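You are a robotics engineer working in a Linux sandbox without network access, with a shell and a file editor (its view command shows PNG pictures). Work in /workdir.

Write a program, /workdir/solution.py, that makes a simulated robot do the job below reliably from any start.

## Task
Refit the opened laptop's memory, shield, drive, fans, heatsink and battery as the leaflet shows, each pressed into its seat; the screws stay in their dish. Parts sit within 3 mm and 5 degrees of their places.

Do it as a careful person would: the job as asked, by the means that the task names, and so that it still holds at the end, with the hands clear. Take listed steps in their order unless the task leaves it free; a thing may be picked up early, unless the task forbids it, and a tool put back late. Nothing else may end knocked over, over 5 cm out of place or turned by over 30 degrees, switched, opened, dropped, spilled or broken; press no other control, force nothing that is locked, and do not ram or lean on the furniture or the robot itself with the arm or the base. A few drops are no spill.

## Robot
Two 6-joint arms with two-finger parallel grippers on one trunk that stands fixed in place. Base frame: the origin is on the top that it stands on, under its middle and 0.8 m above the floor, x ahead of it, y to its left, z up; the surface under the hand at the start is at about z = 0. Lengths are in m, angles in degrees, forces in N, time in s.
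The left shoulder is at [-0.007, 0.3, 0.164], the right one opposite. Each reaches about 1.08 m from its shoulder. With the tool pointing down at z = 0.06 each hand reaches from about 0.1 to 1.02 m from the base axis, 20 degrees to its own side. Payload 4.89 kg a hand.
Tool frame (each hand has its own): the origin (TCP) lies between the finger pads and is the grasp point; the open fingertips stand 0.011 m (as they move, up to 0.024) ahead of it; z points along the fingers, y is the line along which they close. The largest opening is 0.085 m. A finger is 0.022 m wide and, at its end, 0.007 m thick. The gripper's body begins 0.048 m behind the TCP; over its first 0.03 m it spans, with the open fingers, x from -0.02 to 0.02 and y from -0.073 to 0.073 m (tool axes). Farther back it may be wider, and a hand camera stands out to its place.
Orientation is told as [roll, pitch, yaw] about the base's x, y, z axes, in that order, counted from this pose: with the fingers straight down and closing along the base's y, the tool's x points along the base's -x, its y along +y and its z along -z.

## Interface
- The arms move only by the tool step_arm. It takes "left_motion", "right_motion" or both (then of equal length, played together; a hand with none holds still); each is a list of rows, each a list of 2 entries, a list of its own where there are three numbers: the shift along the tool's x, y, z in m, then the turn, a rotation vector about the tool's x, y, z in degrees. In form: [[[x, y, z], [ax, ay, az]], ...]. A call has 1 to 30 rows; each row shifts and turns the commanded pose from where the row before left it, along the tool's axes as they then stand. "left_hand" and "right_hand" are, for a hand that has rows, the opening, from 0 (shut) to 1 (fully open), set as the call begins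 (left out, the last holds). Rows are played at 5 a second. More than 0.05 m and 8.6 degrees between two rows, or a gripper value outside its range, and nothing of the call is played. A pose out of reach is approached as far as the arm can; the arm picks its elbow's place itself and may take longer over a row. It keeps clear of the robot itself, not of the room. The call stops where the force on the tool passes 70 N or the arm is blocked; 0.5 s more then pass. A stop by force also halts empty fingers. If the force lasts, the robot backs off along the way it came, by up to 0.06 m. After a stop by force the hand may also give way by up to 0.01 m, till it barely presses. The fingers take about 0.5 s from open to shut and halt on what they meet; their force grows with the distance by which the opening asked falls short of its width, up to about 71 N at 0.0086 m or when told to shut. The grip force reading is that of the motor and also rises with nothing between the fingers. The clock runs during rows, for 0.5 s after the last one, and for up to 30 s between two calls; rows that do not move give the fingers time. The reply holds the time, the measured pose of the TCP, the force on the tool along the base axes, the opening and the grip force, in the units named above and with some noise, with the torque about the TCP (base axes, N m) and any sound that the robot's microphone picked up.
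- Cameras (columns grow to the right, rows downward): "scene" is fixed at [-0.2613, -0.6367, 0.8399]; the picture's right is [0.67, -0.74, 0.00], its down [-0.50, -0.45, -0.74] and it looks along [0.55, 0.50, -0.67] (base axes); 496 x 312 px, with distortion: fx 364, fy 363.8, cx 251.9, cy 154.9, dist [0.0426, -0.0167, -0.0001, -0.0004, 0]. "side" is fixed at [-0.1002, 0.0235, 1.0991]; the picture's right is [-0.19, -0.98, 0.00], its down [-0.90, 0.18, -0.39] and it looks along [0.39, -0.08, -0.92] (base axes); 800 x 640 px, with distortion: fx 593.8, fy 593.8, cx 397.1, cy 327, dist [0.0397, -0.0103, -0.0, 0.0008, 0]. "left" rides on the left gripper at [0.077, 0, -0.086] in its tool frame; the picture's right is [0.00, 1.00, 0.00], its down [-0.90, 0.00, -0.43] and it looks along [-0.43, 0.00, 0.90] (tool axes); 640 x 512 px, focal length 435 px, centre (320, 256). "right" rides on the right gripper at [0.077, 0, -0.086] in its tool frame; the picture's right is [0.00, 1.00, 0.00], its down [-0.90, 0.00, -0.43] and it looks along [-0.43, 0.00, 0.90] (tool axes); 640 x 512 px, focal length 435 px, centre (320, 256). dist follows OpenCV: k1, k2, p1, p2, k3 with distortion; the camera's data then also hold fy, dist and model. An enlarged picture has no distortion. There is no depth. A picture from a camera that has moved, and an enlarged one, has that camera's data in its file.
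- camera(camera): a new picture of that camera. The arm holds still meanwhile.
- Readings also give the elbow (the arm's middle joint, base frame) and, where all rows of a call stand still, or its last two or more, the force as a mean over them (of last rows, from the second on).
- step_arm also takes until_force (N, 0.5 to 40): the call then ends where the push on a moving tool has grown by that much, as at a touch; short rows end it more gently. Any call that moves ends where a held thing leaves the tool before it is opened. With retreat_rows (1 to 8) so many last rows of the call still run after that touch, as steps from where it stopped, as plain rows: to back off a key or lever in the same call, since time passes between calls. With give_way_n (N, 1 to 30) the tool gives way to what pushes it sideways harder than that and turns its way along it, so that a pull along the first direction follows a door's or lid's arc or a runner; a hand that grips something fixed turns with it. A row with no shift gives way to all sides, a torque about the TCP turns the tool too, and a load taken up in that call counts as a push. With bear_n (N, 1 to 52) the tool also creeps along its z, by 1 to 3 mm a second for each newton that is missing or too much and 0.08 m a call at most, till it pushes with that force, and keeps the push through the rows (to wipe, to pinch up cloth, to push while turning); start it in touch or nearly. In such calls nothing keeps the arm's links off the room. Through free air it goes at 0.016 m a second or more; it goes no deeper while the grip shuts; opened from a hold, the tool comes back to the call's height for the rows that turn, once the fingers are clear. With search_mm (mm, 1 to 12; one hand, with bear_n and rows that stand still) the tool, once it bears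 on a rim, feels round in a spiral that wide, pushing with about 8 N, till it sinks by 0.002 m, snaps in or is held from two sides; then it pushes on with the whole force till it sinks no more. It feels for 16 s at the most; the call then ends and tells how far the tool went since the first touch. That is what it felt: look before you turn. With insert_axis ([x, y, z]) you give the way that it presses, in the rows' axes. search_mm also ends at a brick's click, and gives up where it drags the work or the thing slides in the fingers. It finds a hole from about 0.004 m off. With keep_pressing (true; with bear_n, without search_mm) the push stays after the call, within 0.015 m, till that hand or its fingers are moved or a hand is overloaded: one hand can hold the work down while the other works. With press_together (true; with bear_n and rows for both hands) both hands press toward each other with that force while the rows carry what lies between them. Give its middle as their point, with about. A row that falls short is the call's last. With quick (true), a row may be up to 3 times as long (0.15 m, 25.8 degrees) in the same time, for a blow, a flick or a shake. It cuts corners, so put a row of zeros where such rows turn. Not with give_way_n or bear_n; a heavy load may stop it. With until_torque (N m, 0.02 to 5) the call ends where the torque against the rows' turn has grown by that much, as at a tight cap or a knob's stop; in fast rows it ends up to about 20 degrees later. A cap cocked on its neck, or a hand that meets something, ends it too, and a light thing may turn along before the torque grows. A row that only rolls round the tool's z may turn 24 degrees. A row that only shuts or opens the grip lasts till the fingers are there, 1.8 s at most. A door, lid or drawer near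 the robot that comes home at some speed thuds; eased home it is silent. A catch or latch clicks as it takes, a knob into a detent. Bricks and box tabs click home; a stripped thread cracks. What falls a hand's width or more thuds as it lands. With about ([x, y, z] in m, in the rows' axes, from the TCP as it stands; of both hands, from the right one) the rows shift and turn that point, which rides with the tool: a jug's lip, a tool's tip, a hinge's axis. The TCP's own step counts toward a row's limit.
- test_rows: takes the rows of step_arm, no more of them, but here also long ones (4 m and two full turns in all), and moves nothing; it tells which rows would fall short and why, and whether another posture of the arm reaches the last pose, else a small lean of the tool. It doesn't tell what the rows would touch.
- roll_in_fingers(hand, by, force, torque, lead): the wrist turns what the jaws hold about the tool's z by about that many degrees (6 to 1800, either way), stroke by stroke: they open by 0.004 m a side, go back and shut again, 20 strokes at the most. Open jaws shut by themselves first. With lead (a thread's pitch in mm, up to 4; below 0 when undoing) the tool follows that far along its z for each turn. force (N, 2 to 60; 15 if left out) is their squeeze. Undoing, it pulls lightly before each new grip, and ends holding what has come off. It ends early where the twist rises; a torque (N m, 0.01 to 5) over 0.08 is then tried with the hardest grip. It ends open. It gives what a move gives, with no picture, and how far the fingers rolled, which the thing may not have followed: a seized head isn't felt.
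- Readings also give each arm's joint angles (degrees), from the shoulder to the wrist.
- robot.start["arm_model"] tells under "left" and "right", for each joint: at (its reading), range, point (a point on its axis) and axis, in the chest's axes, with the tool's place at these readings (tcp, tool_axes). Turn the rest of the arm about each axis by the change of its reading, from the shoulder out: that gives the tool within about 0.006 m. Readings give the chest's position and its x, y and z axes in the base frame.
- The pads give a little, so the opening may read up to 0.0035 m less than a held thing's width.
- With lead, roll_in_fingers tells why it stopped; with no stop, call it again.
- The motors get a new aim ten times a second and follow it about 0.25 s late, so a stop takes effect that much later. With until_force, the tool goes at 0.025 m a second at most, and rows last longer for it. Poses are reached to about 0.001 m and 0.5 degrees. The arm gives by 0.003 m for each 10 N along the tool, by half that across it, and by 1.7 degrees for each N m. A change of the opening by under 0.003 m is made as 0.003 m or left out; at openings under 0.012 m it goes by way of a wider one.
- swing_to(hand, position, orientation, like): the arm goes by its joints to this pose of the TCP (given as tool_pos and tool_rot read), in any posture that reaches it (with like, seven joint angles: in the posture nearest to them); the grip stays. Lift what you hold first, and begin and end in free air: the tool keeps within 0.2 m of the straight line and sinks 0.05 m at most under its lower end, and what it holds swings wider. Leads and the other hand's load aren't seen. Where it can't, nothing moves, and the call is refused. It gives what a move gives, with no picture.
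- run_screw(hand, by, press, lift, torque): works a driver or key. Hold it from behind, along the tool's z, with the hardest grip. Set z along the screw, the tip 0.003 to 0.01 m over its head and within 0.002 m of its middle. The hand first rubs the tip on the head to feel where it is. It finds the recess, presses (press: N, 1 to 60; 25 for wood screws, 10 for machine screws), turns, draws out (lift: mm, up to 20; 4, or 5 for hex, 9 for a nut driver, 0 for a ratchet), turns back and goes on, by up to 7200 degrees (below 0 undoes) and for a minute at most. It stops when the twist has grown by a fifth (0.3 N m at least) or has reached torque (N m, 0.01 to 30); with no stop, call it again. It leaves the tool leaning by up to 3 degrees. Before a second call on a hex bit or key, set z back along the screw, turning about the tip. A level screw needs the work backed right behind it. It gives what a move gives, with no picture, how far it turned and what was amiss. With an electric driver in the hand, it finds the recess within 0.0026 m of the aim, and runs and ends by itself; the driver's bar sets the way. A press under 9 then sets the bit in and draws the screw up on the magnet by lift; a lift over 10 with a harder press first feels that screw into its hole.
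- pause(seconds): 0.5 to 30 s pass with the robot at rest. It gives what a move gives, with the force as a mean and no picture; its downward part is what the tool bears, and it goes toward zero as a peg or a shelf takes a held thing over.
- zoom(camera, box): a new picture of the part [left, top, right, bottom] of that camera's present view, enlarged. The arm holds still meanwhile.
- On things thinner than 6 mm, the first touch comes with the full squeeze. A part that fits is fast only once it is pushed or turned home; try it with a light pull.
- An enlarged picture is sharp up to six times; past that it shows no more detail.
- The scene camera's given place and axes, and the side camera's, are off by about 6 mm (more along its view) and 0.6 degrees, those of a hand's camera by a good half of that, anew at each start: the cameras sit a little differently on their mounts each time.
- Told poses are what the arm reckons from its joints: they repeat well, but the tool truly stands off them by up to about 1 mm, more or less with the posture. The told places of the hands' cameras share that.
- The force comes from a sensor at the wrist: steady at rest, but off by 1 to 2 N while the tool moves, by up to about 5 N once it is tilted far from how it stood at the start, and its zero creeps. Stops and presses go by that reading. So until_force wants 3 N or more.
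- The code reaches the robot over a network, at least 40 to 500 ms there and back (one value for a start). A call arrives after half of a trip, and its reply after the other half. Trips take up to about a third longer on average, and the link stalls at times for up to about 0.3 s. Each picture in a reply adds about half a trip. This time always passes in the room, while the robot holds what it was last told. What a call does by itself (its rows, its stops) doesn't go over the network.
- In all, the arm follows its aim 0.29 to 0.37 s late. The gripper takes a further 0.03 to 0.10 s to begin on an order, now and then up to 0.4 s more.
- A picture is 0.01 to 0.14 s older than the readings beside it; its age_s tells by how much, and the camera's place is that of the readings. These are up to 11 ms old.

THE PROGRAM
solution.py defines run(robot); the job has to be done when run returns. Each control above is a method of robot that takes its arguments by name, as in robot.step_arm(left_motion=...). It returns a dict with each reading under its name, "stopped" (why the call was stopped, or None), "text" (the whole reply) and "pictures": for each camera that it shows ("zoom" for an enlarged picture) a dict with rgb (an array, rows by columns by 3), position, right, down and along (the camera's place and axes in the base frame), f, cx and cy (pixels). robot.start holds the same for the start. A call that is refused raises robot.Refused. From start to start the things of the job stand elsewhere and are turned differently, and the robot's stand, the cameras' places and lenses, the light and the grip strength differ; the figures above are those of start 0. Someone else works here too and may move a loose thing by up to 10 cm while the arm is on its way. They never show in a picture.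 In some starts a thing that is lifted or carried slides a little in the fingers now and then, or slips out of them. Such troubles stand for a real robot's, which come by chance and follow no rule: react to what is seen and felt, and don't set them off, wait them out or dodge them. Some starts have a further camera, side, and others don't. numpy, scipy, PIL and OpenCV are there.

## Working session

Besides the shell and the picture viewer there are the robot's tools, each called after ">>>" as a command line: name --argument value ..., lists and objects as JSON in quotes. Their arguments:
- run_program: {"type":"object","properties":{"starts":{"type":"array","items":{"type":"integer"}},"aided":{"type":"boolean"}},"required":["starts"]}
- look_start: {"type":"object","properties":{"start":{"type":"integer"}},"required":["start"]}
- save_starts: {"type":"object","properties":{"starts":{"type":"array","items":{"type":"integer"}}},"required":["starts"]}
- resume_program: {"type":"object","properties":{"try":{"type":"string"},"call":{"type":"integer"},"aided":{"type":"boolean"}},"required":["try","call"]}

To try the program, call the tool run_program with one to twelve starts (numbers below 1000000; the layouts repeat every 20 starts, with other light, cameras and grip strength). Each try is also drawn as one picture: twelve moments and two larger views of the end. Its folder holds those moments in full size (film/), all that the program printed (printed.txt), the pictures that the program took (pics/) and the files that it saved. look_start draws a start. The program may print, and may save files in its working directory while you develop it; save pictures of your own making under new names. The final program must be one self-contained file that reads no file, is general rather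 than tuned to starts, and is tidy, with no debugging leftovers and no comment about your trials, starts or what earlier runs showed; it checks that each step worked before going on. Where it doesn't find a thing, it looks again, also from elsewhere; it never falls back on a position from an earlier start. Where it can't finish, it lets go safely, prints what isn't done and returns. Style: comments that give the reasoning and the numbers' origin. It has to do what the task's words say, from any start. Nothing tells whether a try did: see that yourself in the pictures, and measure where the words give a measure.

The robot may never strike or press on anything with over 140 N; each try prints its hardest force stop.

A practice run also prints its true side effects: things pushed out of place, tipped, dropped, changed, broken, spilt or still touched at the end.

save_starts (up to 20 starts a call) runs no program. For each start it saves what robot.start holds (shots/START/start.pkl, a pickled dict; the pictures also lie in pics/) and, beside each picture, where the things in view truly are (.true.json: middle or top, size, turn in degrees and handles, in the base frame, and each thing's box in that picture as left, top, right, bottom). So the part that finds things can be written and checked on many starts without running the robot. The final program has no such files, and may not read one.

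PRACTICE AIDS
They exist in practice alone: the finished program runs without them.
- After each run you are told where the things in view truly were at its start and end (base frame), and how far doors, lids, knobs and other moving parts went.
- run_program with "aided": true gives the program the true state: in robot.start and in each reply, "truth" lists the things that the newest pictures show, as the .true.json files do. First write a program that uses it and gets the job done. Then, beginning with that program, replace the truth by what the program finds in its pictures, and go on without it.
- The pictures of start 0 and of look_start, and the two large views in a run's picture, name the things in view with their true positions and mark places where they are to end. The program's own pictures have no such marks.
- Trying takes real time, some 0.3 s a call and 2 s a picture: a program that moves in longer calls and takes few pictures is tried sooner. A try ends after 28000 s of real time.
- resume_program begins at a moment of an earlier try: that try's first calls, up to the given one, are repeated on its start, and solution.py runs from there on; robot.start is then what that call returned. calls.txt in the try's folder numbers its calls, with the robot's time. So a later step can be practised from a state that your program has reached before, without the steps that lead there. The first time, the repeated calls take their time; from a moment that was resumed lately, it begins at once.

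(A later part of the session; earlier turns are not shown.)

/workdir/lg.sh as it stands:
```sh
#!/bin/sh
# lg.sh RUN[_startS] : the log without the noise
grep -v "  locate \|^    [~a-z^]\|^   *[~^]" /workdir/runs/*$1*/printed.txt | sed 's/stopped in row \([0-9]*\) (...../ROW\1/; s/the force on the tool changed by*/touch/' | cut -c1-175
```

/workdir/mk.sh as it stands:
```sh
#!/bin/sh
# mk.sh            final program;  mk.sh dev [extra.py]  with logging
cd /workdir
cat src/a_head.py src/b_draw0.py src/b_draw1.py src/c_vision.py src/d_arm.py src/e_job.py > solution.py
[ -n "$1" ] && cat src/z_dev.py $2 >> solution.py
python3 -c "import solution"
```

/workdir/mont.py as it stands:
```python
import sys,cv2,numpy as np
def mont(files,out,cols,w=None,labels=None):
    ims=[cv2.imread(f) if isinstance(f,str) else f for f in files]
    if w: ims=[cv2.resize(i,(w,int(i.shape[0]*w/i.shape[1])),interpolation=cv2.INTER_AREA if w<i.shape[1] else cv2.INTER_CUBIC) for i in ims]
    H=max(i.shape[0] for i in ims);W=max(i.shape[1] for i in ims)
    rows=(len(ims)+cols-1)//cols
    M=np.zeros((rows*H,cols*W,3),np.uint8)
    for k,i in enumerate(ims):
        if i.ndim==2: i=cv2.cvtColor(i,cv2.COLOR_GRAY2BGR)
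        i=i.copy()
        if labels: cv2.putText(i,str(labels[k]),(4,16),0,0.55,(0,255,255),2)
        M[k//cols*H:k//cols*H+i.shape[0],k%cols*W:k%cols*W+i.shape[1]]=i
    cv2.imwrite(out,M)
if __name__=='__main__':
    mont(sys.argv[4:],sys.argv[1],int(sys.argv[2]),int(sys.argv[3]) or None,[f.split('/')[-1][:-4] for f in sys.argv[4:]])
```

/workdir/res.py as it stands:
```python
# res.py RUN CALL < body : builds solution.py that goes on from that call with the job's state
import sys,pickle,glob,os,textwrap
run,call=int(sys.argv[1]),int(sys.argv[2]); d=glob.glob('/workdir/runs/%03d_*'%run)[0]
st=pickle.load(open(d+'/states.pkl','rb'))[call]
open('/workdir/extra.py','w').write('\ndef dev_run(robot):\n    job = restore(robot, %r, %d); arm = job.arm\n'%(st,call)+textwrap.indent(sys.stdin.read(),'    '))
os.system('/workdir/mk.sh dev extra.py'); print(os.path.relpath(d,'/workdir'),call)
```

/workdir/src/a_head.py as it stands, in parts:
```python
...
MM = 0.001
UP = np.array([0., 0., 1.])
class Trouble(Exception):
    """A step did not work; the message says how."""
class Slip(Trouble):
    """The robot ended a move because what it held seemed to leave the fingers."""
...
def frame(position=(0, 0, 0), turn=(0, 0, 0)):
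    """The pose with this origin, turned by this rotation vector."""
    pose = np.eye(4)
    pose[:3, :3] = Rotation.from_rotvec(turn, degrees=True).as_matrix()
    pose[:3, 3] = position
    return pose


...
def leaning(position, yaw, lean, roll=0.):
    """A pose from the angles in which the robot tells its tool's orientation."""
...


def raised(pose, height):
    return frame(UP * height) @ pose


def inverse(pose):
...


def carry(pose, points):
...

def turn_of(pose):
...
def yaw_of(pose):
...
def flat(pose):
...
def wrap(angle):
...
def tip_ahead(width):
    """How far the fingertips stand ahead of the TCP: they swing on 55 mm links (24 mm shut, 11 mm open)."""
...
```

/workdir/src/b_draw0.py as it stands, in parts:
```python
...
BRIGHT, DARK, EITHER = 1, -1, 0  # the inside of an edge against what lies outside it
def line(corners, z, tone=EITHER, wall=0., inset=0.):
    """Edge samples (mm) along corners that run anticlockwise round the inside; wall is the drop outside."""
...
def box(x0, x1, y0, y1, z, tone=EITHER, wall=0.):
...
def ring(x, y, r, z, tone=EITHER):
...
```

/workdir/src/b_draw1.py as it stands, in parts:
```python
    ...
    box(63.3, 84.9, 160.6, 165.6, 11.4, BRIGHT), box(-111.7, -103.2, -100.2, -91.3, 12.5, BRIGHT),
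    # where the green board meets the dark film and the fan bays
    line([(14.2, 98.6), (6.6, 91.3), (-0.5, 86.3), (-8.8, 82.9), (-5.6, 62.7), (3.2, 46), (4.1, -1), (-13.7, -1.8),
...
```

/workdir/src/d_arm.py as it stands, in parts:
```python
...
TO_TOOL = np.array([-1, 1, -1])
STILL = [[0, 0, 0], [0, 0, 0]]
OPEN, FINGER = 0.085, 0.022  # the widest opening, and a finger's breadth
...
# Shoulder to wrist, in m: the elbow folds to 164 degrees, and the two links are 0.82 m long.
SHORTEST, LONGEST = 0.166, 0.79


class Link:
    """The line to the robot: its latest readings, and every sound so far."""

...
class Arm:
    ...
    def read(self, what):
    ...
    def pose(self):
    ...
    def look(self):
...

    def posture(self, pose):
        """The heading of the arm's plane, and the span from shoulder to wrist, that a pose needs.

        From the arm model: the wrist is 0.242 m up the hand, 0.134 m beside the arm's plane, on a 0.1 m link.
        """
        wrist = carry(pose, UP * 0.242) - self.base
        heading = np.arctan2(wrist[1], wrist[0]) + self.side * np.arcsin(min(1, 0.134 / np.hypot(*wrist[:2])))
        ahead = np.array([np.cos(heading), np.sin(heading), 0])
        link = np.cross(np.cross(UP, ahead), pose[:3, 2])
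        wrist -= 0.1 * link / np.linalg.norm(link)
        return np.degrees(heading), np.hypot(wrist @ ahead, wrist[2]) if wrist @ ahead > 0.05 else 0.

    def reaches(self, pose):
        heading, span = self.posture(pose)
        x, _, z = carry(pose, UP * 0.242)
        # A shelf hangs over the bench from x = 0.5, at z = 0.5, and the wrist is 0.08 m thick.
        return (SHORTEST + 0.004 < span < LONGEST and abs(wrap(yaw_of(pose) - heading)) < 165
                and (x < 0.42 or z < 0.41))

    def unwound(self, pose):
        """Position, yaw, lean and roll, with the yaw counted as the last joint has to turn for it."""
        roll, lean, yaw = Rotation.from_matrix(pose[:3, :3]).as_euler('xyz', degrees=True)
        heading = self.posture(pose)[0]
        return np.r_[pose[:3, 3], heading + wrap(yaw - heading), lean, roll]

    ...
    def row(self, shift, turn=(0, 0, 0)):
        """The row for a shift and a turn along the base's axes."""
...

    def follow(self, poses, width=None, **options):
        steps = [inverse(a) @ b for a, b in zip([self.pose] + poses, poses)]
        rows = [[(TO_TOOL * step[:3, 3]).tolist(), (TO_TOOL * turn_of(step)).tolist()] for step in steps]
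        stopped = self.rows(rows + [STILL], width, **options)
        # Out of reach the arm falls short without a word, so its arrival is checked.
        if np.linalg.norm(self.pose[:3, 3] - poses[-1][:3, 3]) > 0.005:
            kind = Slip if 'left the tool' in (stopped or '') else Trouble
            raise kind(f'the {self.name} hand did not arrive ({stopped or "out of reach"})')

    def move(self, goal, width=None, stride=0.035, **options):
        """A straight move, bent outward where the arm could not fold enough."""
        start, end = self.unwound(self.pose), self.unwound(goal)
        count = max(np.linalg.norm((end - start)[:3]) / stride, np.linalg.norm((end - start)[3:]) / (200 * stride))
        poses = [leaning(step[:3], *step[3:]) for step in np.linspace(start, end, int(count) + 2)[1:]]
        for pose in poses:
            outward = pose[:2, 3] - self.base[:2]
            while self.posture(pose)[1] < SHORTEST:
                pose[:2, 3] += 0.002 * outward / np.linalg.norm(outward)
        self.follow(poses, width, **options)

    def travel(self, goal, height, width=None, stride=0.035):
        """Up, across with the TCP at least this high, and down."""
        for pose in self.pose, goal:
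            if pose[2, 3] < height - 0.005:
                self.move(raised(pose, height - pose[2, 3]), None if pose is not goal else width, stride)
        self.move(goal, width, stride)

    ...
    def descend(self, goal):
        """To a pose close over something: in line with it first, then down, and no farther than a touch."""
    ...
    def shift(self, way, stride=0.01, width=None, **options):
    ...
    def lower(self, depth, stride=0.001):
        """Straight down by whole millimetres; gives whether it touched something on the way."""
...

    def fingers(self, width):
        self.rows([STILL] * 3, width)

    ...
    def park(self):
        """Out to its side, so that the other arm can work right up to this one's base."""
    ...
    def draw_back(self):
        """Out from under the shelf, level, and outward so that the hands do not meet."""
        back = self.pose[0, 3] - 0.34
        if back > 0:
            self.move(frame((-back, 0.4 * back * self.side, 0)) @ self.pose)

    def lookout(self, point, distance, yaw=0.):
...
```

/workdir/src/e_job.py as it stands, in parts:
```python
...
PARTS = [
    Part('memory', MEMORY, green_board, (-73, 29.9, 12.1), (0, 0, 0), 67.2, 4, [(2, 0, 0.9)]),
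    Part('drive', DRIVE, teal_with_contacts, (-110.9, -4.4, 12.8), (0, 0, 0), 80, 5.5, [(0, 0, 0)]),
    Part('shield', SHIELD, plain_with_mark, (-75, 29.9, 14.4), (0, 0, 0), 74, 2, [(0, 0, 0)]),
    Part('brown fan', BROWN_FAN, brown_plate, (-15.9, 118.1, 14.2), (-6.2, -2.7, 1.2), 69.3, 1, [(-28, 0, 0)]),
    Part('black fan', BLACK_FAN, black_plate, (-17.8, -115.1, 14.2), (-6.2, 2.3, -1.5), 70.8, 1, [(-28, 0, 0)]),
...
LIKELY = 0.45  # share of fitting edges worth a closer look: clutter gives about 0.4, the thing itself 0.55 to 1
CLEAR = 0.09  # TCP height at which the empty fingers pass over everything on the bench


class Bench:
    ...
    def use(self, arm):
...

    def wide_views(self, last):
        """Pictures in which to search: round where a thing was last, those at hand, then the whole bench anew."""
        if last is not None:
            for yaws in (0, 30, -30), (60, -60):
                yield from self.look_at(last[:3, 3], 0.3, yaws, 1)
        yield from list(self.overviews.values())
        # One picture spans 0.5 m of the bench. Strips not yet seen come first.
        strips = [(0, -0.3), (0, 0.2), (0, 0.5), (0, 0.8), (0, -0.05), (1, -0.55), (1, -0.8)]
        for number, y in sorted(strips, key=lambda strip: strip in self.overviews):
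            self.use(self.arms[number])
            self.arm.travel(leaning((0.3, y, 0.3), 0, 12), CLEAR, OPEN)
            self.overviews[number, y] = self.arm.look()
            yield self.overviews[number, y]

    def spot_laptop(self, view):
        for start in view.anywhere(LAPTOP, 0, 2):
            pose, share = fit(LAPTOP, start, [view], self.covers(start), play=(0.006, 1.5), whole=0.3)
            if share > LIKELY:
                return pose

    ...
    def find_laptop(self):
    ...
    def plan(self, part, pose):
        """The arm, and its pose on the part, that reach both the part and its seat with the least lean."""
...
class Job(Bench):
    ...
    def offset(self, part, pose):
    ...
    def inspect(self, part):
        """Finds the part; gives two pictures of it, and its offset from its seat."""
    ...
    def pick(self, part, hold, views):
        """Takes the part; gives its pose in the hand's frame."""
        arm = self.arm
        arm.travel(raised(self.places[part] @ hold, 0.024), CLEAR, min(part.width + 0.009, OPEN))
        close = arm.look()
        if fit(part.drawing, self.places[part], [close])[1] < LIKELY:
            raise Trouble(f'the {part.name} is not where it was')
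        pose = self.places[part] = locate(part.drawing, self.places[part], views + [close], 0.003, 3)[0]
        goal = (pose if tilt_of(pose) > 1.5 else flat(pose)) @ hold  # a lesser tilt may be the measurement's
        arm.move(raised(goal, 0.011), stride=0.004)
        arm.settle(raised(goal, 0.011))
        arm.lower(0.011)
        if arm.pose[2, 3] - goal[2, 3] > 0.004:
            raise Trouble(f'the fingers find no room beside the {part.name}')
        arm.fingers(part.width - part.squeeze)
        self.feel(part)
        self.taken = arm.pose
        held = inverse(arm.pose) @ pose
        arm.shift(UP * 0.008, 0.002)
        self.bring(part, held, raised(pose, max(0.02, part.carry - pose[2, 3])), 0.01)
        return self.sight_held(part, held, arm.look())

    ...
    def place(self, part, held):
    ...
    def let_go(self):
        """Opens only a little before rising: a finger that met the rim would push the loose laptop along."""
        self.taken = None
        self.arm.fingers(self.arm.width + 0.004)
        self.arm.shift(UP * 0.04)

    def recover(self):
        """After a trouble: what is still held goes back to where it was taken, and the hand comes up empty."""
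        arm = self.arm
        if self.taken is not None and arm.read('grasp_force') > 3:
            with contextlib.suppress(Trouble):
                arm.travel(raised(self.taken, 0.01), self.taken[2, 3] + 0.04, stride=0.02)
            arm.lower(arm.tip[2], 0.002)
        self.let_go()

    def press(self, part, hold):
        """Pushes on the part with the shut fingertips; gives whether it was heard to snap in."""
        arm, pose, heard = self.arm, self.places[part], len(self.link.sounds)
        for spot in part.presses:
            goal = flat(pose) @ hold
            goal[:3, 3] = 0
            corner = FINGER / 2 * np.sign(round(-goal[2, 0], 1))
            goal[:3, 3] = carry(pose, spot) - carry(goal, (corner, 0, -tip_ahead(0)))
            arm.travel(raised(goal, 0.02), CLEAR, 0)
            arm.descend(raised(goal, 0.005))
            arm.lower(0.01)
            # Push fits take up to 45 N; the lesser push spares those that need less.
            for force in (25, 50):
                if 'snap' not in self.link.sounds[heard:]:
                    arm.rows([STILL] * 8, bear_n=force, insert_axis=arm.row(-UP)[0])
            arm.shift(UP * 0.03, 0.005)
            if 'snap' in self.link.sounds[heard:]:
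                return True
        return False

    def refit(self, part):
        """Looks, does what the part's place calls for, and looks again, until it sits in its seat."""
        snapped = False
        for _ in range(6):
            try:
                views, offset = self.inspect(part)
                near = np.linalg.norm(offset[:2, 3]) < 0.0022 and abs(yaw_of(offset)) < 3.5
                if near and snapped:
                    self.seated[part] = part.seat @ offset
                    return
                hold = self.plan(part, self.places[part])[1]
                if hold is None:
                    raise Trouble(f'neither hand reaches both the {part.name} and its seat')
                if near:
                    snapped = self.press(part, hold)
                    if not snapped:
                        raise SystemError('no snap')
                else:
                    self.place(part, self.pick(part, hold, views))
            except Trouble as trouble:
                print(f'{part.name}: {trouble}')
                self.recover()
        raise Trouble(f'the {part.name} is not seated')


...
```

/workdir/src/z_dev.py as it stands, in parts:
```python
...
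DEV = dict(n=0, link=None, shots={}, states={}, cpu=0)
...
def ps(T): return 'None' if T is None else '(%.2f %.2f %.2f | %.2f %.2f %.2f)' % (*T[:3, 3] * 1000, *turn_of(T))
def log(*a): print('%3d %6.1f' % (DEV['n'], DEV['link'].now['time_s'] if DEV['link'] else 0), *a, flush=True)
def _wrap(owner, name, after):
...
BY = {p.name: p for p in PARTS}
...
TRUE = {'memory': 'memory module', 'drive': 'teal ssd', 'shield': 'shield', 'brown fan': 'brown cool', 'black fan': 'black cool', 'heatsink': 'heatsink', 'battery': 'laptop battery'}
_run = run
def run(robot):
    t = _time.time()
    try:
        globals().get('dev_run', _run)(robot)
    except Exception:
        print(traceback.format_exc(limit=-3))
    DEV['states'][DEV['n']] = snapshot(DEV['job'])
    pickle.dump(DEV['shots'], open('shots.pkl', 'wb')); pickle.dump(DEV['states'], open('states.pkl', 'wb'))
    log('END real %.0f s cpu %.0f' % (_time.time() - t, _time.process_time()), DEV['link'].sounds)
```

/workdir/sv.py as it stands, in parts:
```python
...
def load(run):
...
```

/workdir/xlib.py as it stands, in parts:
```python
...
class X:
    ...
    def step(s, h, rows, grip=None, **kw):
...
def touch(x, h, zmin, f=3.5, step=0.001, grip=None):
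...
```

```bash
cd /workdir && python3 - <<'EOF'
import re
s=open('src/b_draw1.py').read()
s=s.replace("""    # where the green board meets""","""    # the right hinge with its screws, and the corner beside it
    line([(-95.6, -121.2), (-112.8, -120.7), (-112.4, -155.2), (-101.9, -155), (-101.1, -136)], 11.1),
    ring(-107.1, -137.3, 1.9, 11.9, BRIGHT), ring(-104, -131.2, 1.5, 11.6, DARK), ring(-109.5, -144.1, 1.5, 11.6, DARK),
    box(-109.9, -105, -169.2, -164, 10.1, DARK), box(-100.2, -94.7, -139.1, -135.3, 11.2, BRIGHT),
    line([(-83, -175), (-83.1, -165.3), (-96, -165.3), (-96.1, -175)], 13.6),
    # where the green board meets""")
open('src/b_draw1.py','w').write(s)
EOF
python3 - <<'EOF'
from dv import *
base=np.array([0.06,0.42,0.164])
def joints(pose,side=1,base=base):
    w=carry(pose,UP*0.242)-base
    h=np.arctan2(w[1],w[0])+side*np.arcsin(min(1,0.134/np.hypot(*w[:2])))
    a=np.array([np.cos(h),np.sin(h),0]); n=np.cross(UP,a)
    link=np.cross(n,pose[:3,2]); link/=np.linalg.norm(link)
    w1=w-0.1*link
    r,z=w1@a,w1[2]; d=np.hypot(r,z)
    e=np.arctan2(z,r)+np.arccos((0.425**2+d*d-0.392**2)/(2*0.425*d))
    E=0.425*(np.cos(e)*a+np.sin(e)*UP)
    return base+E, base+r*a+z*UP, base+w1, base+w
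for tip,rot in [((379.1,149.93,196.2),(0,24.2,-22.7)),((375.19,151.47,219.45),(-.1,24.9,-22.8)),((370.9,148.39,220.39),(-.2,25.5,-22.9)),((361.15,136.37,223.67),(-.2,26.5,-23.1)),((357.31,131.82,226.51),(-.1,26.9,-23.2))]:
    P=leaning((0,0,0),*rot[::-1]); P[:3,3]=np.array(tip)*MM+P[:3,2]*tip_ahead(0.085)
    print(*joints(P))
print('overview'); 
for y in (-0.3,0.2,0.5,0.8): print(*joints(leaning((0.3,y,0.3),0,12)))
print('start'); print(*joints(leaning((0.3808,0.0761,0.3063),0,0)))
print(*joints(leaning((0.5993,-0.4874,0.3401),0,0),-1,base*[1,-1,1]))
EOF
cat shots/4/pics/000_scene.true.json | python3 -c "
import json,sys
d=json.load(sys.stdin)
for t in (d if isinstance(d,list) else d.get('things',d)):
    print(t.get('name'),t.get('centre'),t.get('size'),t.get('foot_top_z'))"
```

```text
[0.093 0.407 0.588] [0.44  0.268 0.467] [0.39  0.144 0.467] [0.475 0.11  0.426]
[0.086 0.41  0.588] [0.439 0.269 0.491] [0.389 0.144 0.491] [0.473 0.111 0.448]
[0.087 0.409 0.588] [0.439 0.265 0.491] [0.388 0.141 0.491] [0.471 0.107 0.448]
[0.09  0.407 0.588] [0.438 0.252 0.494] [0.383 0.129 0.494] [0.465 0.093 0.45 ]
[0.091 0.406 0.588] [0.437 0.246 0.497] [0.381 0.125 0.497] [0.462 0.087 0.452]
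overview
[0.207 0.184 0.485] [ 0.412 -0.145  0.548] [ 0.298 -0.216  0.548] [ 0.35  -0.3    0.537]
[-0.086  0.461  0.561] [0.292 0.355 0.557] [0.256 0.226 0.557] [0.35  0.2   0.537]
[-0.104  0.273  0.527] [0.187 0.534 0.552] [0.277 0.434 0.552] [0.35  0.5   0.537]
[0.049 0.392 0.588] [0.189 0.755 0.544] [0.314 0.707 0.544] [0.35  0.8   0.537]
start
[0.026 0.44  0.587] [0.362 0.242 0.548] [0.295 0.127 0.548] [0.381 0.076 0.548]
[ 0.092 -0.433  0.588] [ 0.457 -0.576  0.582] [ 0.506 -0.451  0.582] [ 0.599 -0.487  0.582]
memory module [0.235, 0.12, 0.016] [0.067, 0.03, 0.003] [0.015, 0.018]
memory shield [0.17, 0.12, 0.013] [0.074, 0.043, 0.004] [0.011, 0.015]
teal ssd [0.203, 0.025, 0.016] [0.08, 0.022, 0.002] [0.015, 0.017]
brown cooling fan [0.191, 0.317, 0.018] [0.071, 0.091, 0.006] [0.015, 0.021]
black cooling fan [0.195, 0.227, 0.018] [0.081, 0.086, 0.006] [0.015, 0.021]
heatsink [0.342, 0.181, 0.016] [0.353, 0.113, 0.007] [0.01, 0.022]
laptop battery [0.474, -0.43, 0.005] [0.284, 0.088, 0.006] [0.0, 0.009]
keyboard ribbon cable [0.338, -0.314, 0.009] None None
sensor ribbon cable [0.327, -0.35, 0.01] None None
backlight ribbon cable [0.326, -0.339, 0.01] None None
usb board ribbon cable [0.331, -0.38, 0.009] None None
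red antenna lead [0.362, -0.503, 0.045] None None
touchpad ribbon cable [0.338, -0.276, 0.009] None None
keyboard connector latch [0.314, -0.314, 0.012] None None
laptop lid [0.299, -0.3, 0.003] None None
opened laptop [0.298, -0.3, 0.012] [0.359, 0.253, 0.01] [0.007, 0.016]
```

View /workdir/runs/033_start4/film.png

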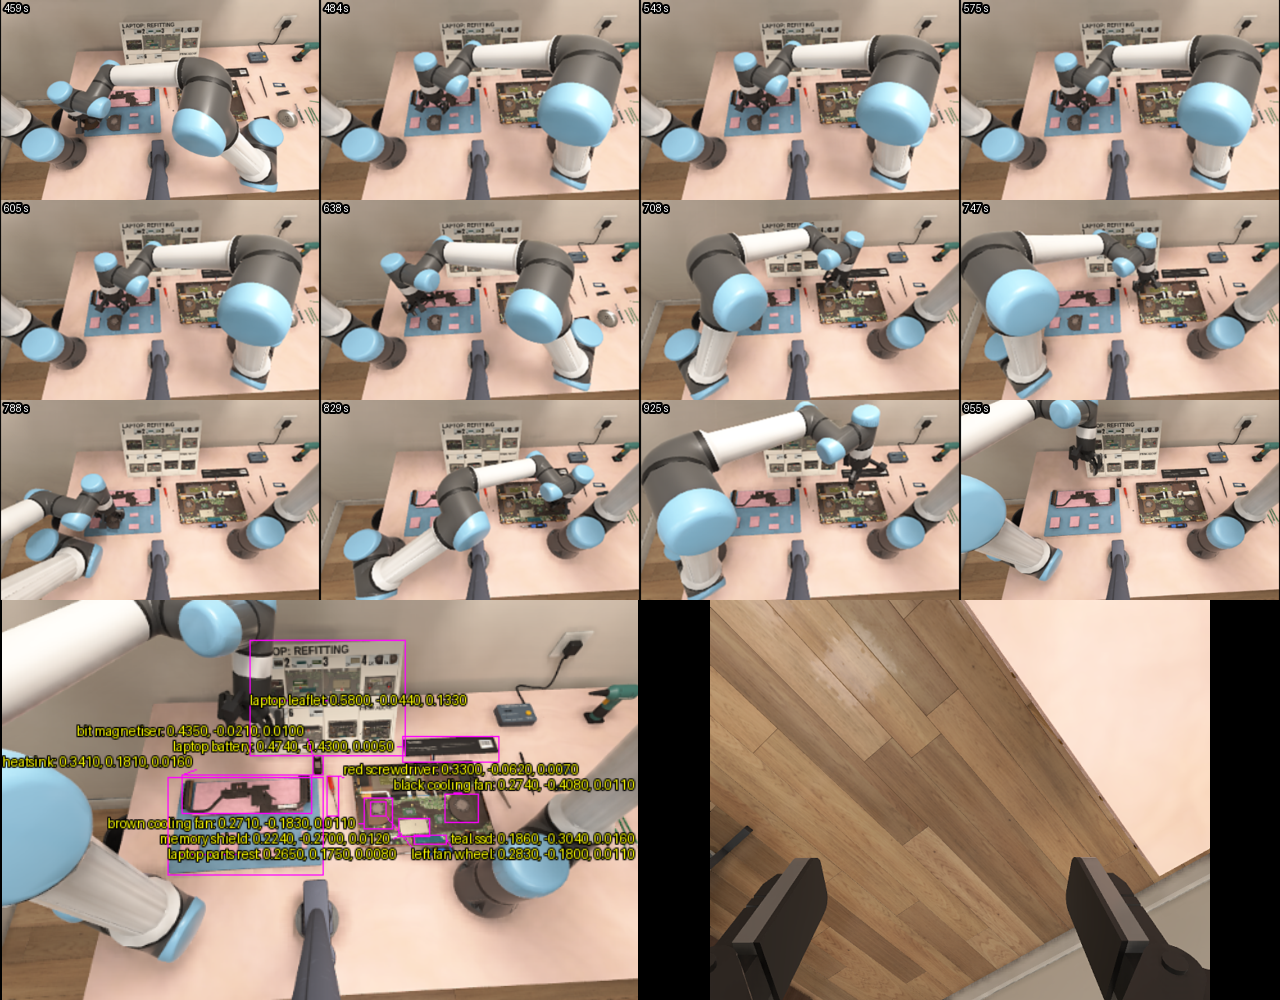

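```bash
cd /workdir && ls shots/4/pics shots/0/pics shots/12/pics | head -40; python3 - <<'EOF'
import pickle,glob,cv2,numpy as np
from mont import mont
for i in range(20):
    s=pickle.load(open('shots/%d/start.pkl'%i,'rb')); print(i,s['left_tool_pos'],s['right_tool_pos'],list(s['pictures']))
ims=[]
for i in (0,12,2):
    s=pickle.load(open('shots/%d/start.pkl'%i,'rb'))
    for k in ('side','scene'):
        if k in s['pictures']: ims.append(cv2.resize(s['pictures'][k]['rgb'][...,::-1],(640,480)))
mont(ims,'v/a.png',3)
EOF
```

```text
shots/0/pics:
000_left.json
000_left.png
000_left.true.json
000_right.json
000_right.png
000_right.true.json
000_scene.json
000_scene.png
000_scene.true.json
000_side.json
000_side.png
000_side.true.json

shots/12/pics:
000_left.json
000_left.png
000_left.true.json
000_right.json
000_right.png
000_right.true.json
000_scene.json
000_scene.png
000_scene.true.json
000_side.json
000_side.png
000_side.true.json

shots/4/pics:
000_left.json
000_left.png
000_left.true.json
000_right.json
000_right.png
000_right.true.json
000_scene.json
000_scene.png
000_scene.true.json
000_side.json
000_side.png
0 [0.3778, 0.0881, 0.3368] [0.5993, -0.4874, 0.3401] ['scene', 'right', 'left', 'side']
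1 [0.3847, 0.0536, 0.3026] [0.391, -0.2689, 0.3434] ['scene', 'right', 'left', 'side']
2 [0.3506, 0.8936, 0.285] [0.3873, 0.0336, 0.3266] ['scene', 'right', 'left', 'side']
3 [0.377, 0.0937, 0.2603] [0.3938, -0.2653, 0.2882] ['scene', 'right', 'left', 'side']
4 [0.3809, 0.0761, 0.3063] [0.4407, -0.3467, 0.2463] ['scene', 'right', 'left', 'side']
5 [0.3875, 0.035, 0.278] [0.5773, -0.4826, 0.2392] ['scene', 'right', 'left', 'side']
6 [0.3801, 0.0786, 0.3289] [0.4392, -0.3495, 0.3073] ['scene', 'right', 'left', 'side']
7 [0.3869, 0.0328, 0.311] [0.6161, -0.4826, 0.3118] ['scene', 'right', 'left', 'side']
8 [0.3827, 0.0665, 0.311] [0.5147, -0.467, 0.298] ['scene', 'right', 'left', 'side']
9 [0.3872, 0.0338, 0.2918] [0.4007, -0.2546, 0.3057] ['scene', 'right', 'left', 'side']
10 [0.3873, 0.0304, 0.276] [0.4459, -0.3402, 0.3317] ['scene', 'right', 'left', 'side']
11 [0.3864, 0.0437, 0.2805] [0.6151, -0.5173, 0.2509] ['scene', 'right', 'left', 'side']
12 [0.2078, 0.9176, 0.3357] [0.3851, 0.0492, 0.3423] ['scene', 'right', 'left', 'side']
13 [0.3841, 0.0599, 0.292] [0.4387, -0.3487, 0.2506] ['scene', 'right', 'left', 'side']
14 [0.2078, 0.9147, 0.331] [0.3843, 0.0567, 0.297] ['scene', 'right', 'left', 'side']
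15 [0.3789, 0.0823, 0.2402] [0.499, -0.441, 0.3364] ['scene', 'right', 'left', 'side']
16 [0.3864, 0.0384, 0.322] [0.3921, -0.2676, 0.3101] ['scene', 'right', 'left', 'side']
17 [0.3872, 0.0304, 0.2574] [0.4565, -0.3268, 0.2402] ['scene', 'right', 'left', 'side']
18 [0.3498, 0.9002, 0.2904] [0.3847, 0.0556, 0.2908] ['scene', 'right', 'left', 'side']
19 [0.3791, 0.0853, 0.2609] [0.4406, -0.3462, 0.3101] ['scene', 'right', 'left', 'side']
```

View /workdir/v/a.png

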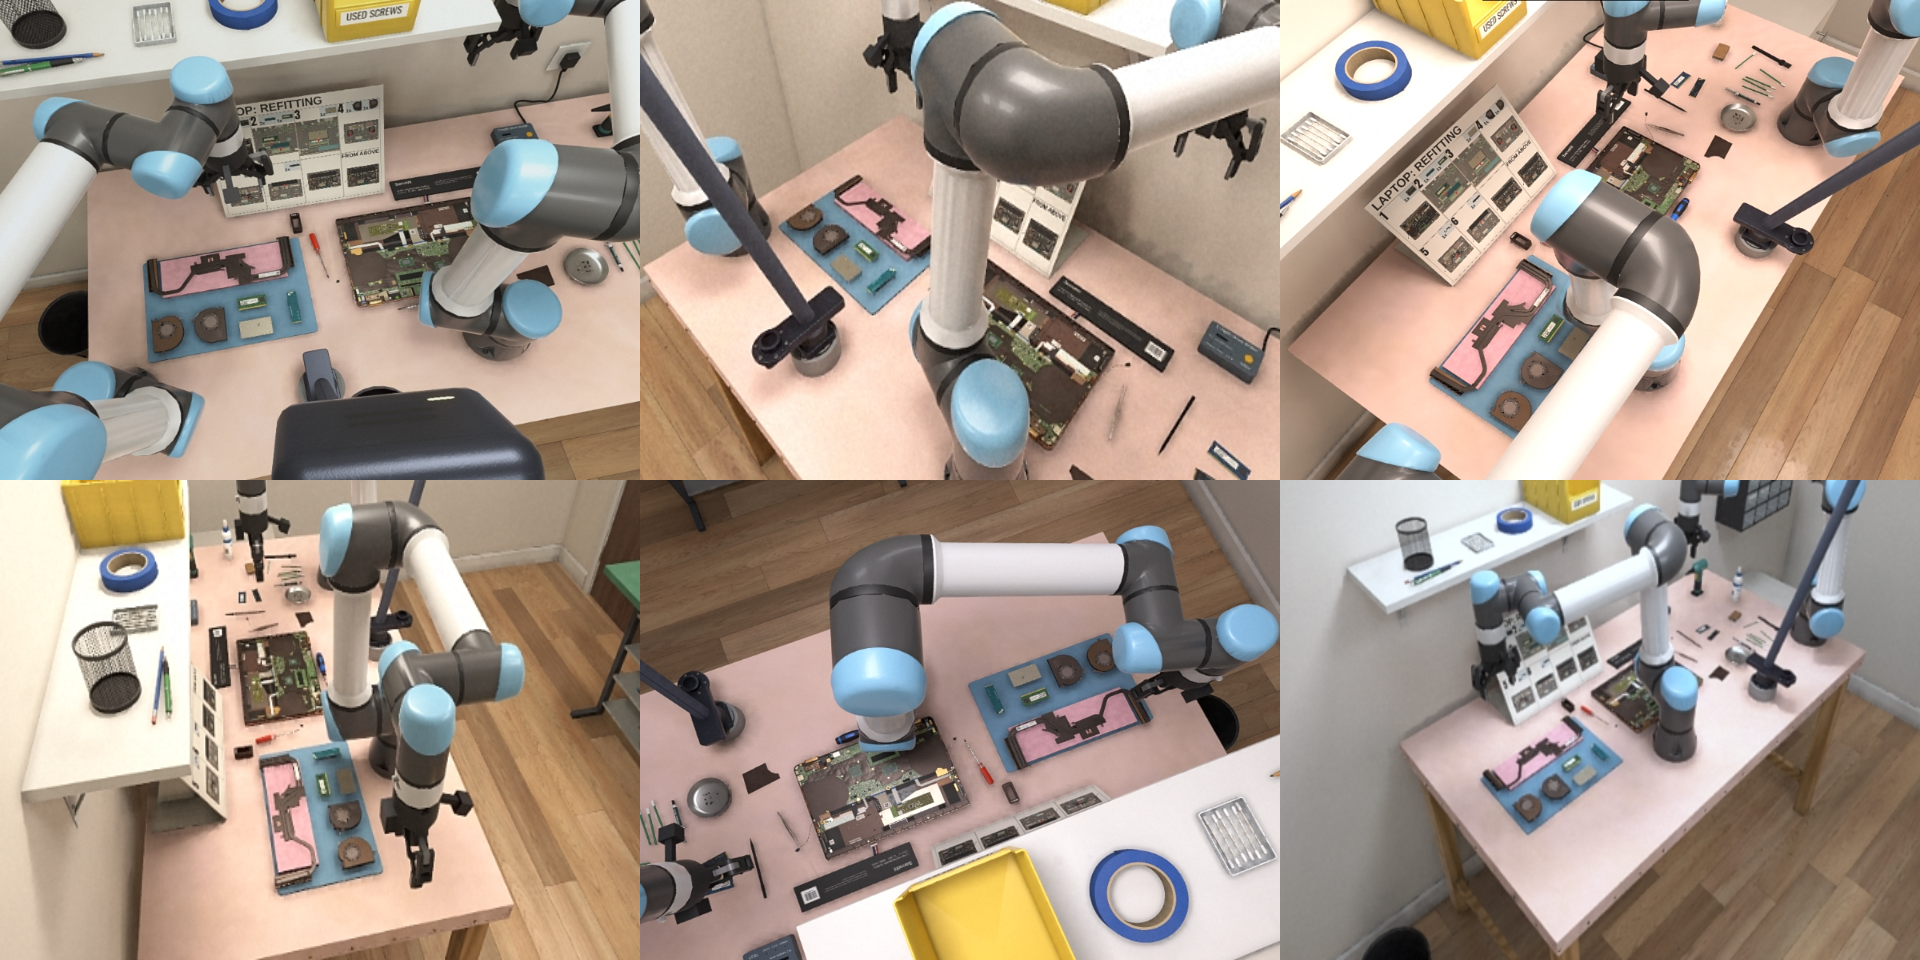

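```bash
cd /workdir && python3 - <<'EOF'
s=open('src/d_arm.py').read()
a=s.index("    def posture(self, pose):"); b=s.index("    def unwound(")
s=s[:a]+'''    def posture(self, pose):
        """What a pose needs: the heading of the arm's plane, the span from shoulder to wrist, and room by the shelf.

        From the arm model: the wrist is 0.242 m up the hand, 0.134 m beside the arm's plane, on a 0.1 m link.
        """
        wrist = carry(pose, UP * 0.242) - self.base
        heading = np.arctan2(wrist[1], wrist[0]) + self.side * np.arcsin(min(1, 0.134 / np.hypot(*wrist[:2])))
        ahead = np.array([np.cos(heading), np.sin(heading), 0])
        link = np.cross(np.cross(UP, ahead), pose[:3, 2])
        bend = wrist - 0.1 * link / np.linalg.norm(link)
        forearm = ahead * (bend @ ahead) + UP * bend[2]
        room = min(np.linalg.norm(np.maximum(SHELF - (self.base + joint)[::2], 0)) for joint in (wrist, bend, forearm))
        return np.degrees(heading), np.linalg.norm(forearm) if bend @ ahead > 0.05 else 0., room

    def reaches(self, pose):
        heading, span, room = self.posture(pose)
        return SHORTEST + 0.004 < span < LONGEST and abs(wrap(yaw_of(pose) - heading)) < 165 and room > ROOM + 0.004

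'''+s[b:]
s=s.replace('''SHORTEST, LONGEST = 0.166, 0.79
''','''SHORTEST, LONGEST = 0.166, 0.79
# A shelf hangs over the bench from this x and z on; the wrist's joints are 0.06 m thick round their middles.
SHELF, ROOM = np.array([0.5, 0.48]), 0.08
CLEAR = 0.09  # TCP height at which the empty fingers pass over everything on the bench
''')
a=s.index("    def follow(self"); b=s.index("    def travel(")
s=s[:a]+'''    def follow(self, poses, width=None):
        start = self.pose
        steps = [inverse(a) @ b for a, b in zip([start] + poses, poses)]
        rows = [[(TO_TOOL * step[:3, 3]).tolist(), (TO_TOOL * turn_of(step)).tolist()] for step in steps]
        stopped = self.rows(rows + [STILL], width) or ''
        # Out of reach the arm falls short without a word, so its arrival is checked.
        if np.linalg.norm((self.pose - poses[-1])[:3, 3]) < 0.005:
            return
        if 'left the tool' in stopped:
            raise Slip('the load shifted')
        if stopped:
            back = (start - self.pose)[:3, 3]
            self.shift(back * min(1, 0.03 / (np.linalg.norm(back) + MM)))
        raise Trouble(f'the {self.name} hand did not arrive: {stopped or "out of reach"}')

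    def move(self, goal, width=None, stride=0.03):
        """A straight move, bent away from the shelf, and outward where the arm could not fold enough."""
        start, end = self.unwound(self.pose), self.unwound(goal)
        count = max(np.linalg.norm((end - start)[:3]) / stride, np.linalg.norm((end - start)[3:]) / (200 * stride))
        poses = [leaning(step[:3], *step[3:]) for step in np.linspace(start, end, int(count) + 2)[1:]]
        for pose in poses:
            while self.posture(pose)[2] < ROOM:
                pose[:3:2, 3] -= MM
            outward = pose[:2, 3] - self.base[:2]
            while self.posture(pose)[1] < SHORTEST:
                pose[:2, 3] += 0.002 * outward / np.linalg.norm(outward)
        self.follow(poses, width)

'''+s[b:]
s=s.replace("width=None, stride=0.035):","width=None, stride=0.03):")
s=s.replace('''        """Out from under the shelf, level, and outward so that the hands do not meet."""
        back = self.pose[0, 3] - 0.34
        if back > 0:
            self.move(frame((-back, 0.4 * back * self.side, 0)) @ self.pose)
''','''        """Away from the shelf, level, and outward so that the hands do not meet."""
        back = self.pose[0, 3] - 0.32
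        if back > 0:
            self.shift(np.array([-back, 0.4 * back * self.side, 0]), 0.03)
''')
open('src/d_arm.py','w').write(s)

s=open('src/e_job.py').read()
s=s.replace("CLEAR = 0.09  # TCP height at which the empty fingers pass over everything on the bench\n","")
a=s.index("    def wide_views("); b=s.index("    def spot_laptop(")
s=s[:a]+'''    def overview(self, arm, y, x=0.3, lean=12):
        """A picture of half a metre of the bench, if that arm can take it."""
        pose = leaning((x, y, 0.3), 0, lean)
        if arm.reaches(pose):
            self.use(arm)
            arm.travel(pose, CLEAR, OPEN)
            self.overviews[arm, y, x, lean] = arm.look()
            yield self.overviews[arm, y, x, lean]

    def wide_views(self, last):
        """Pictures in which to search: round where a thing was last, those at hand, then the whole bench anew."""
        at_hand = list(self.overviews.values())
        slants = (0.3, 12), (0.3, -8), (0.24, 22)  # x and lean for the bench's middle, its back and its front
        if last is not None:
            for slant in slants:
                yield from self.overview(self.arm, last[1, 3], *slant)
        yield from reversed(at_hand)
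        left, right = self.arms
        strips = [(left, -0.3), (left, 0.2), (left, 0.5), (left, 0.8), (left, -0.05), (right, -0.55), (right, -0.8)]
        for slant in slants:
            for strip in sorted(strips, key=lambda strip: strip + slant in self.overviews):
                yield from self.overview(*strip, *slant)

'''+s[b:]
s=s.replace('''        self.arm.fingers(self.arm.width + 0.004)
        self.arm.shift(UP * 0.04)
''','''        self.arm.fingers(self.arm.width + 0.004)
        if self.arm.pose[2, 3] < CLEAR:
            self.arm.shift(UP * 0.04)
''')
s=s.replace("def recover(self):","def recover(self, part):").replace("self.recover()","self.recover(part)")
s=s.replace('''            arm.lower(arm.tip[2], 0.002)
''','''            arm.lower(arm.tip[2], 0.002)
            self.places[part][:2, 3] = self.taken_from
''').replace("        self.taken = arm.pose\n","        self.taken, self.taken_from = arm.pose, pose[:2, 3].copy()\n")
open('src/e_job.py','w').write(s)
EOF
python3 res.py 33 405 <<'EOF'
job.seated[BY['black fan']] = BY['black fan'].seat @ job.offset(BY['black fan'], job.places[BY['black fan']])
job.refit(BY['heatsink'])
job.refit(BY['battery'])
EOF
```

```text
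runs/033_start4 405
```

>>> resume_program --try "runs/033_start4" --call 405 --aided true

```text
start 4: the program ran to its end; ended at 752 s after 14 calls; force stops 0; side effects: none; picture: runs/034_start4/film.png
truly, at the start (base frame, m): memory module middle [0.235, 0.12, 0.016], turned -90.0 degrees; memory shield middle [0.17, 0.12, 0.013], turned -90.0 degrees; teal ssd middle [0.203, 0.025, 0.016], turned 0.0 degrees; brown cooling fan middle [0.191, 0.317, 0.018], turned -90.0 degrees; black cooling fan middle [0.195, 0.227, 0.018], turned -90.0 degrees; heatsink middle [0.342, 0.181, 0.016], turned -90.0 degrees; laptop battery middle [0.474, -0.43, 0.005], turned -90.0 degrees; keyboard ribbon cable middle [0.338, -0.314, 0.009], turned to -0.0 degrees (shut 0.0, open 50.0); sensor ribbon cable middle [0.327, -0.35, 0.01], turned to -0.0 degrees (shut 0.0, open 50.0); backlight ribbon cable middle [0.326, -0.339, 0.01], turned to -0.0 degrees (shut 0.0, open 50.0); usb board ribbon cable middle [0.331, -0.38, 0.009], turned to -0.0 degrees (shut 0.0, open 50.0); red antenna lead middle [0.362, -0.503, 0.045], turned to 150.0 degrees (shut 0.0, open 150.0); touchpad ribbon cable middle [0.338, -0.276, 0.009], turned to -0.0 degrees (shut 0.0, open 50.0); keyboard connector latch middle [0.314, -0.314, 0.012], turned to -0.0 degrees (shut 0.0, open 90.0); laptop lid middle [0.299, -0.3, 0.003], turned to -0.0 degrees (shut 0.0, open 135.0); opened laptop middle [0.298, -0.3, 0.012], turned -90.0 degrees
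truly, at the end (base frame, m): memory module middle [0.226, -0.27, 0.012], turned -90.0 degrees; memory shield middle [0.206, -0.145, 0.017], turned -84.0 degrees; teal ssd middle [0.186, -0.304, 0.016], turned -90.0 degrees; brown cooling fan middle [0.201, 0.263, 0.022], turned -91.0 degrees; black cooling fan middle [0.195, 0.227, 0.018], turned -90.0 degrees; heatsink middle [0.342, 0.181, 0.016], turned -90.0 degrees; laptop battery middle [0.474, -0.43, 0.005], turned -90.0 degrees; left fan wheel middle [0.213, 0.266, 0.022], turned to -0.3 degrees (shut 0.0, open 360.0); right fan wheel middle [0.203, 0.22, 0.018], turned to -0.0 degrees (shut 0.0, open 360.0); laptop parts rest middle [0.265, 0.175, 0.008], turned -90.0 degrees
truly, parts that move: keyboard ribbon cable turns from 0 (shut) to 50 (open) degrees: -0 at the start, -0 to -0 on the way, 0 at the end; sensor ribbon cable turns from 0 (shut) to 50 (open) degrees: -0 at the start, -0 to -0 on the way, -0 at the end; backlight ribbon cable turns from 0 (shut) to 50 (open) degrees: -0 at the start, -0 to -0 on the way, -0 at the end; usb board ribbon cable turns from 0 (shut) to 50 (open) degrees: -0 at the start, -0 to -0 on the way, -0 at the end; red antenna lead turns from 0 (shut) to 150 (open) degrees: 150 at the start, 150 to 150 on the way, 150 at the end; touchpad ribbon cable turns from 0 (shut) to 50 (open) degrees: -0 at the start, -0 to -0 on the way, -0 at the end; keyboard connector latch turns from 0 (shut) to 90 (open) degrees: -0 at the start, -0 to -0 on the way, -0 at the end; laptop lid turns from 0 (shut) to 135 (open) degrees: -0 at the start, -0 to -0 on the way, -0 at the end
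heatsink: the left hand did not arrive: out of reach
408  738.4     left {'left_hand': 1.0} tip [ 155.28 1072.6   149.91] [-2.7, 4.0, 81.2] F [0.4, -0.8, -0.3] w 0.0848 0.1 
heatsink: the left hand did not arrive: out of reach
411  742.3     left {'left_hand': 1.0} tip [ 199.03 1009.58  156.4 ] [-2.3, 3.9, 68.5] F [0.0, -1.7, -0.5] w 0.0848 0.1 
heatsink: the left hand did not arrive: out of reach
413  744.6     left {'left_hand': 1.0} tip [ 200.02 1003.88  157.3 ] [-2.3, 3.9, 68.0] F [0.1, -0.8, -0.1] w 0.0848 0.0 
heatsink: the left hand did not arrive: out of reach
415  746.9     left {'left_hand': 1.0} tip [ 200.02 1003.88  157.3 ] [-2.3, 3.9, 68.0] F [0.2, -0.9, 0.0] w 0.0848 0.0 
heatsink: the left hand did not arrive: out of reach
417  749.2     left {'left_hand': 1.0} tip [ 199.92 1003.88  157.3 ] [-2.3, 3.9, 68.0] F [0.1, -0.9, -0.1] w 0.0848 0.1 
heatsink: the left hand did not arrive: out of reach
419  751.6     left {'left_hand': 1.0} tip [ 200.02 1003.88  157.3 ] [-2.3, 3.9, 68.0] F [0.2, -0.9, -0.1] w 0.0848 0.1 
Traceback (most recent call last):
  File "solution.py", line 1053, in dev_run
    job.refit(BY['heatsink'])
    ~~~~~~~~~^^^^^^^^^^^^^^^^
  File "solution.py", line 989, in new
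    r = old(*a, **k); after(r, *a, **k); return r
  File "solution.py", line 966, in refit
    raise Trouble(f'the {part.name} is not seated')
<run_path>.Trouble: the heatsink is not seated

419  751.6 END real 18 s cpu 1 []
```

```bash
cd /workdir && python3 - <<'EOF'
s=open('src/d_arm.py').read()
s=s.replace("def follow(self, poses, width=None):","def follow(self, poses, width=None, **options):").replace("self.rows(rows + [STILL], width) or ''","self.rows(rows + [STILL], width, **options) or ''")
s=s.replace("def move(self, goal, width=None, stride=0.03):","def move(self, goal, width=None, stride=0.03, **options):").replace("        self.follow(poses, width)\n","        self.follow(poses, width, **options)\n")
s=s.replace('''    def fingers(self, width):''','''    def bearing(self, force):
        """The options with which rows keep up a downward push."""
        return {'bear_n': force, 'insert_axis': self.row(-UP)[0]}

    def fingers(self, width):''')
open('src/d_arm.py','w').write(s)

s=open('src/e_job.py').read()
a=s.index("    def press(self")
s=s[:a]+'''    def touch(self, part, hold, spot):
        """Sets the shut fingertips on a spot of the part's top; a leaning hand touches with their lower corner."""
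        pose = self.places[part]
        goal = flat(pose) @ hold
        goal[:3, 3] = 0
        corner = FINGER / 2 * np.sign(round(-goal[2, 0], 1))
        goal[:3, 3] = carry(pose, spot) - carry(goal, (corner, 0, -tip_ahead(0)))
        self.arm.travel(raised(goal, 0.02), CLEAR, 0)
        self.arm.descend(raised(goal, 0.005))
        if not self.arm.lower(0.01):
            raise Trouble(f'the {part.name} is not under the fingers')

    def slide(self, part, hold):
        """Draws the part to its seat under the fingertips, whose rubber holds better than what it lies on."""
        arm = self.arm
        self.touch(part, hold, part.presses[0])
        goal = flat(self.laptop @ part.seat) @ inverse(flat(self.places[part])) @ arm.pose
        goal[2, 3] = arm.pose[2, 3]
        arm.move(goal, stride=0.003, **arm.bearing(4))
        arm.shift(UP * 0.03, 0.005)

    def snapped(self):
        return self.link.sounds[self.heard:][-1:] == ['snap']

    def press(self, part, hold):
        """Push fits take up to 45 N; the lesser push spares those that need less."""
        for spot in part.presses:
            if self.snapped():
                return
            self.touch(part, hold, spot)
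            for force in (25, 50):
                if not self.snapped():
                    self.arm.rows([STILL] * 8, **self.arm.bearing(force))
            self.arm.shift(UP * 0.03, 0.005)

    def refit(self, part):
        """Looks, does what the part's place calls for, and looks again, until it has snapped into its seat."""
        self.heard, tried = len(self.link.sounds), []
        for _ in range(14):
            try:
                views, offset = self.inspect(part)
                gap, skew = np.linalg.norm(offset[:2, 3]), abs(yaw_of(offset))
                if self.snapped() and gap < 0.003 and skew < 5:
                    self.seated[part] = part.seat @ offset
                    return
                hold = self.plan(part, self.places[part])[1]
                if hold is None:
                    raise Trouble(f'neither hand reaches both the {part.name} and its seat')
                if gap < 0.0018 and skew < 3 and tried[-1:] != ['press']:
                    tried.append('press')
                    self.press(part, hold)
                elif gap < 0.01 and part.release > 0.0015:
                    tried.append('slide')
                    self.slide(part, hold)
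                else:
                    tried.append('carry')
                    self.place(part, self.pick(part, hold, views))
            except Trouble as trouble:
                print(f'{part.name}: {trouble}')
                self.recover(part)
        raise Trouble(f'the {part.name} is not seated')

    def begin(self):
        for arm in self.arms:
            arm.draw_back()
        self.arms[1].park()
        self.find_laptop()


def run(robot):
    job = Job(robot)
    job.begin()
    for part in PARTS:
        job.refit(part)
'''
open('src/e_job.py','w').write(s)

s=open('src/z_dev.py').read()
s=s.replace('''def log(*a): print('%3d %6.1f' % (DEV['n'], DEV['link'].now['time_s'] if DEV['link'] else 0), *a, flush=True)''',
'''import builtins
def log(*a):
    with open('log.txt', 'a') as f: builtins.print('%3d %6.1f' % (DEV['n'], DEV['link'].now['time_s'] if DEV['link'] else 0), *a, file=f)
def print(*a): log('!!!!', *a); DEV.setdefault('said', []).append(str(a[0])[:60])''')
s=s.replace('''        print(traceback.format_exc(limit=-3))''','''        log(traceback.format_exc(limit=-4)); builtins.print(traceback.format_exc(limit=0)[-150:])''')
s=s.replace('''    log('END real %.0f s cpu %.0f' % (_time.time() - t, _time.process_time()), DEV['link'].sounds)''','''    job = DEV['job']
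    builtins.print('real %.0f s; %d troubles; ' % (_time.time() - t, len(DEV.get('said', []))) + ''.join(x[0] for x in job.link.sounds), len(job.seated), 'seated')''')
s=s.replace('''_run = run
''','''for _n in ('press', 'slide', 'pick', 'place'):
    def _pre(old, n=_n):
        def new(job, part, *a): log('>>', n, part.name); return old(job, part, *a)
        return new
    setattr(Job, _n, _pre(getattr(Job, _n)))
_run = run
''')
open('src/z_dev.py','w').write(s)
EOF
cat > goon.py <<'EOF'

def dev_run(robot):
    job = Job(robot); job.begin()
    for part in PARTS:
        try: job.refit(part)
        except Trouble as t: print(t)
EOF
sed -i 's/printed.txt/log.txt/' lg.sh; ./mk.sh dev goon.py
```

```text
(no output)
```

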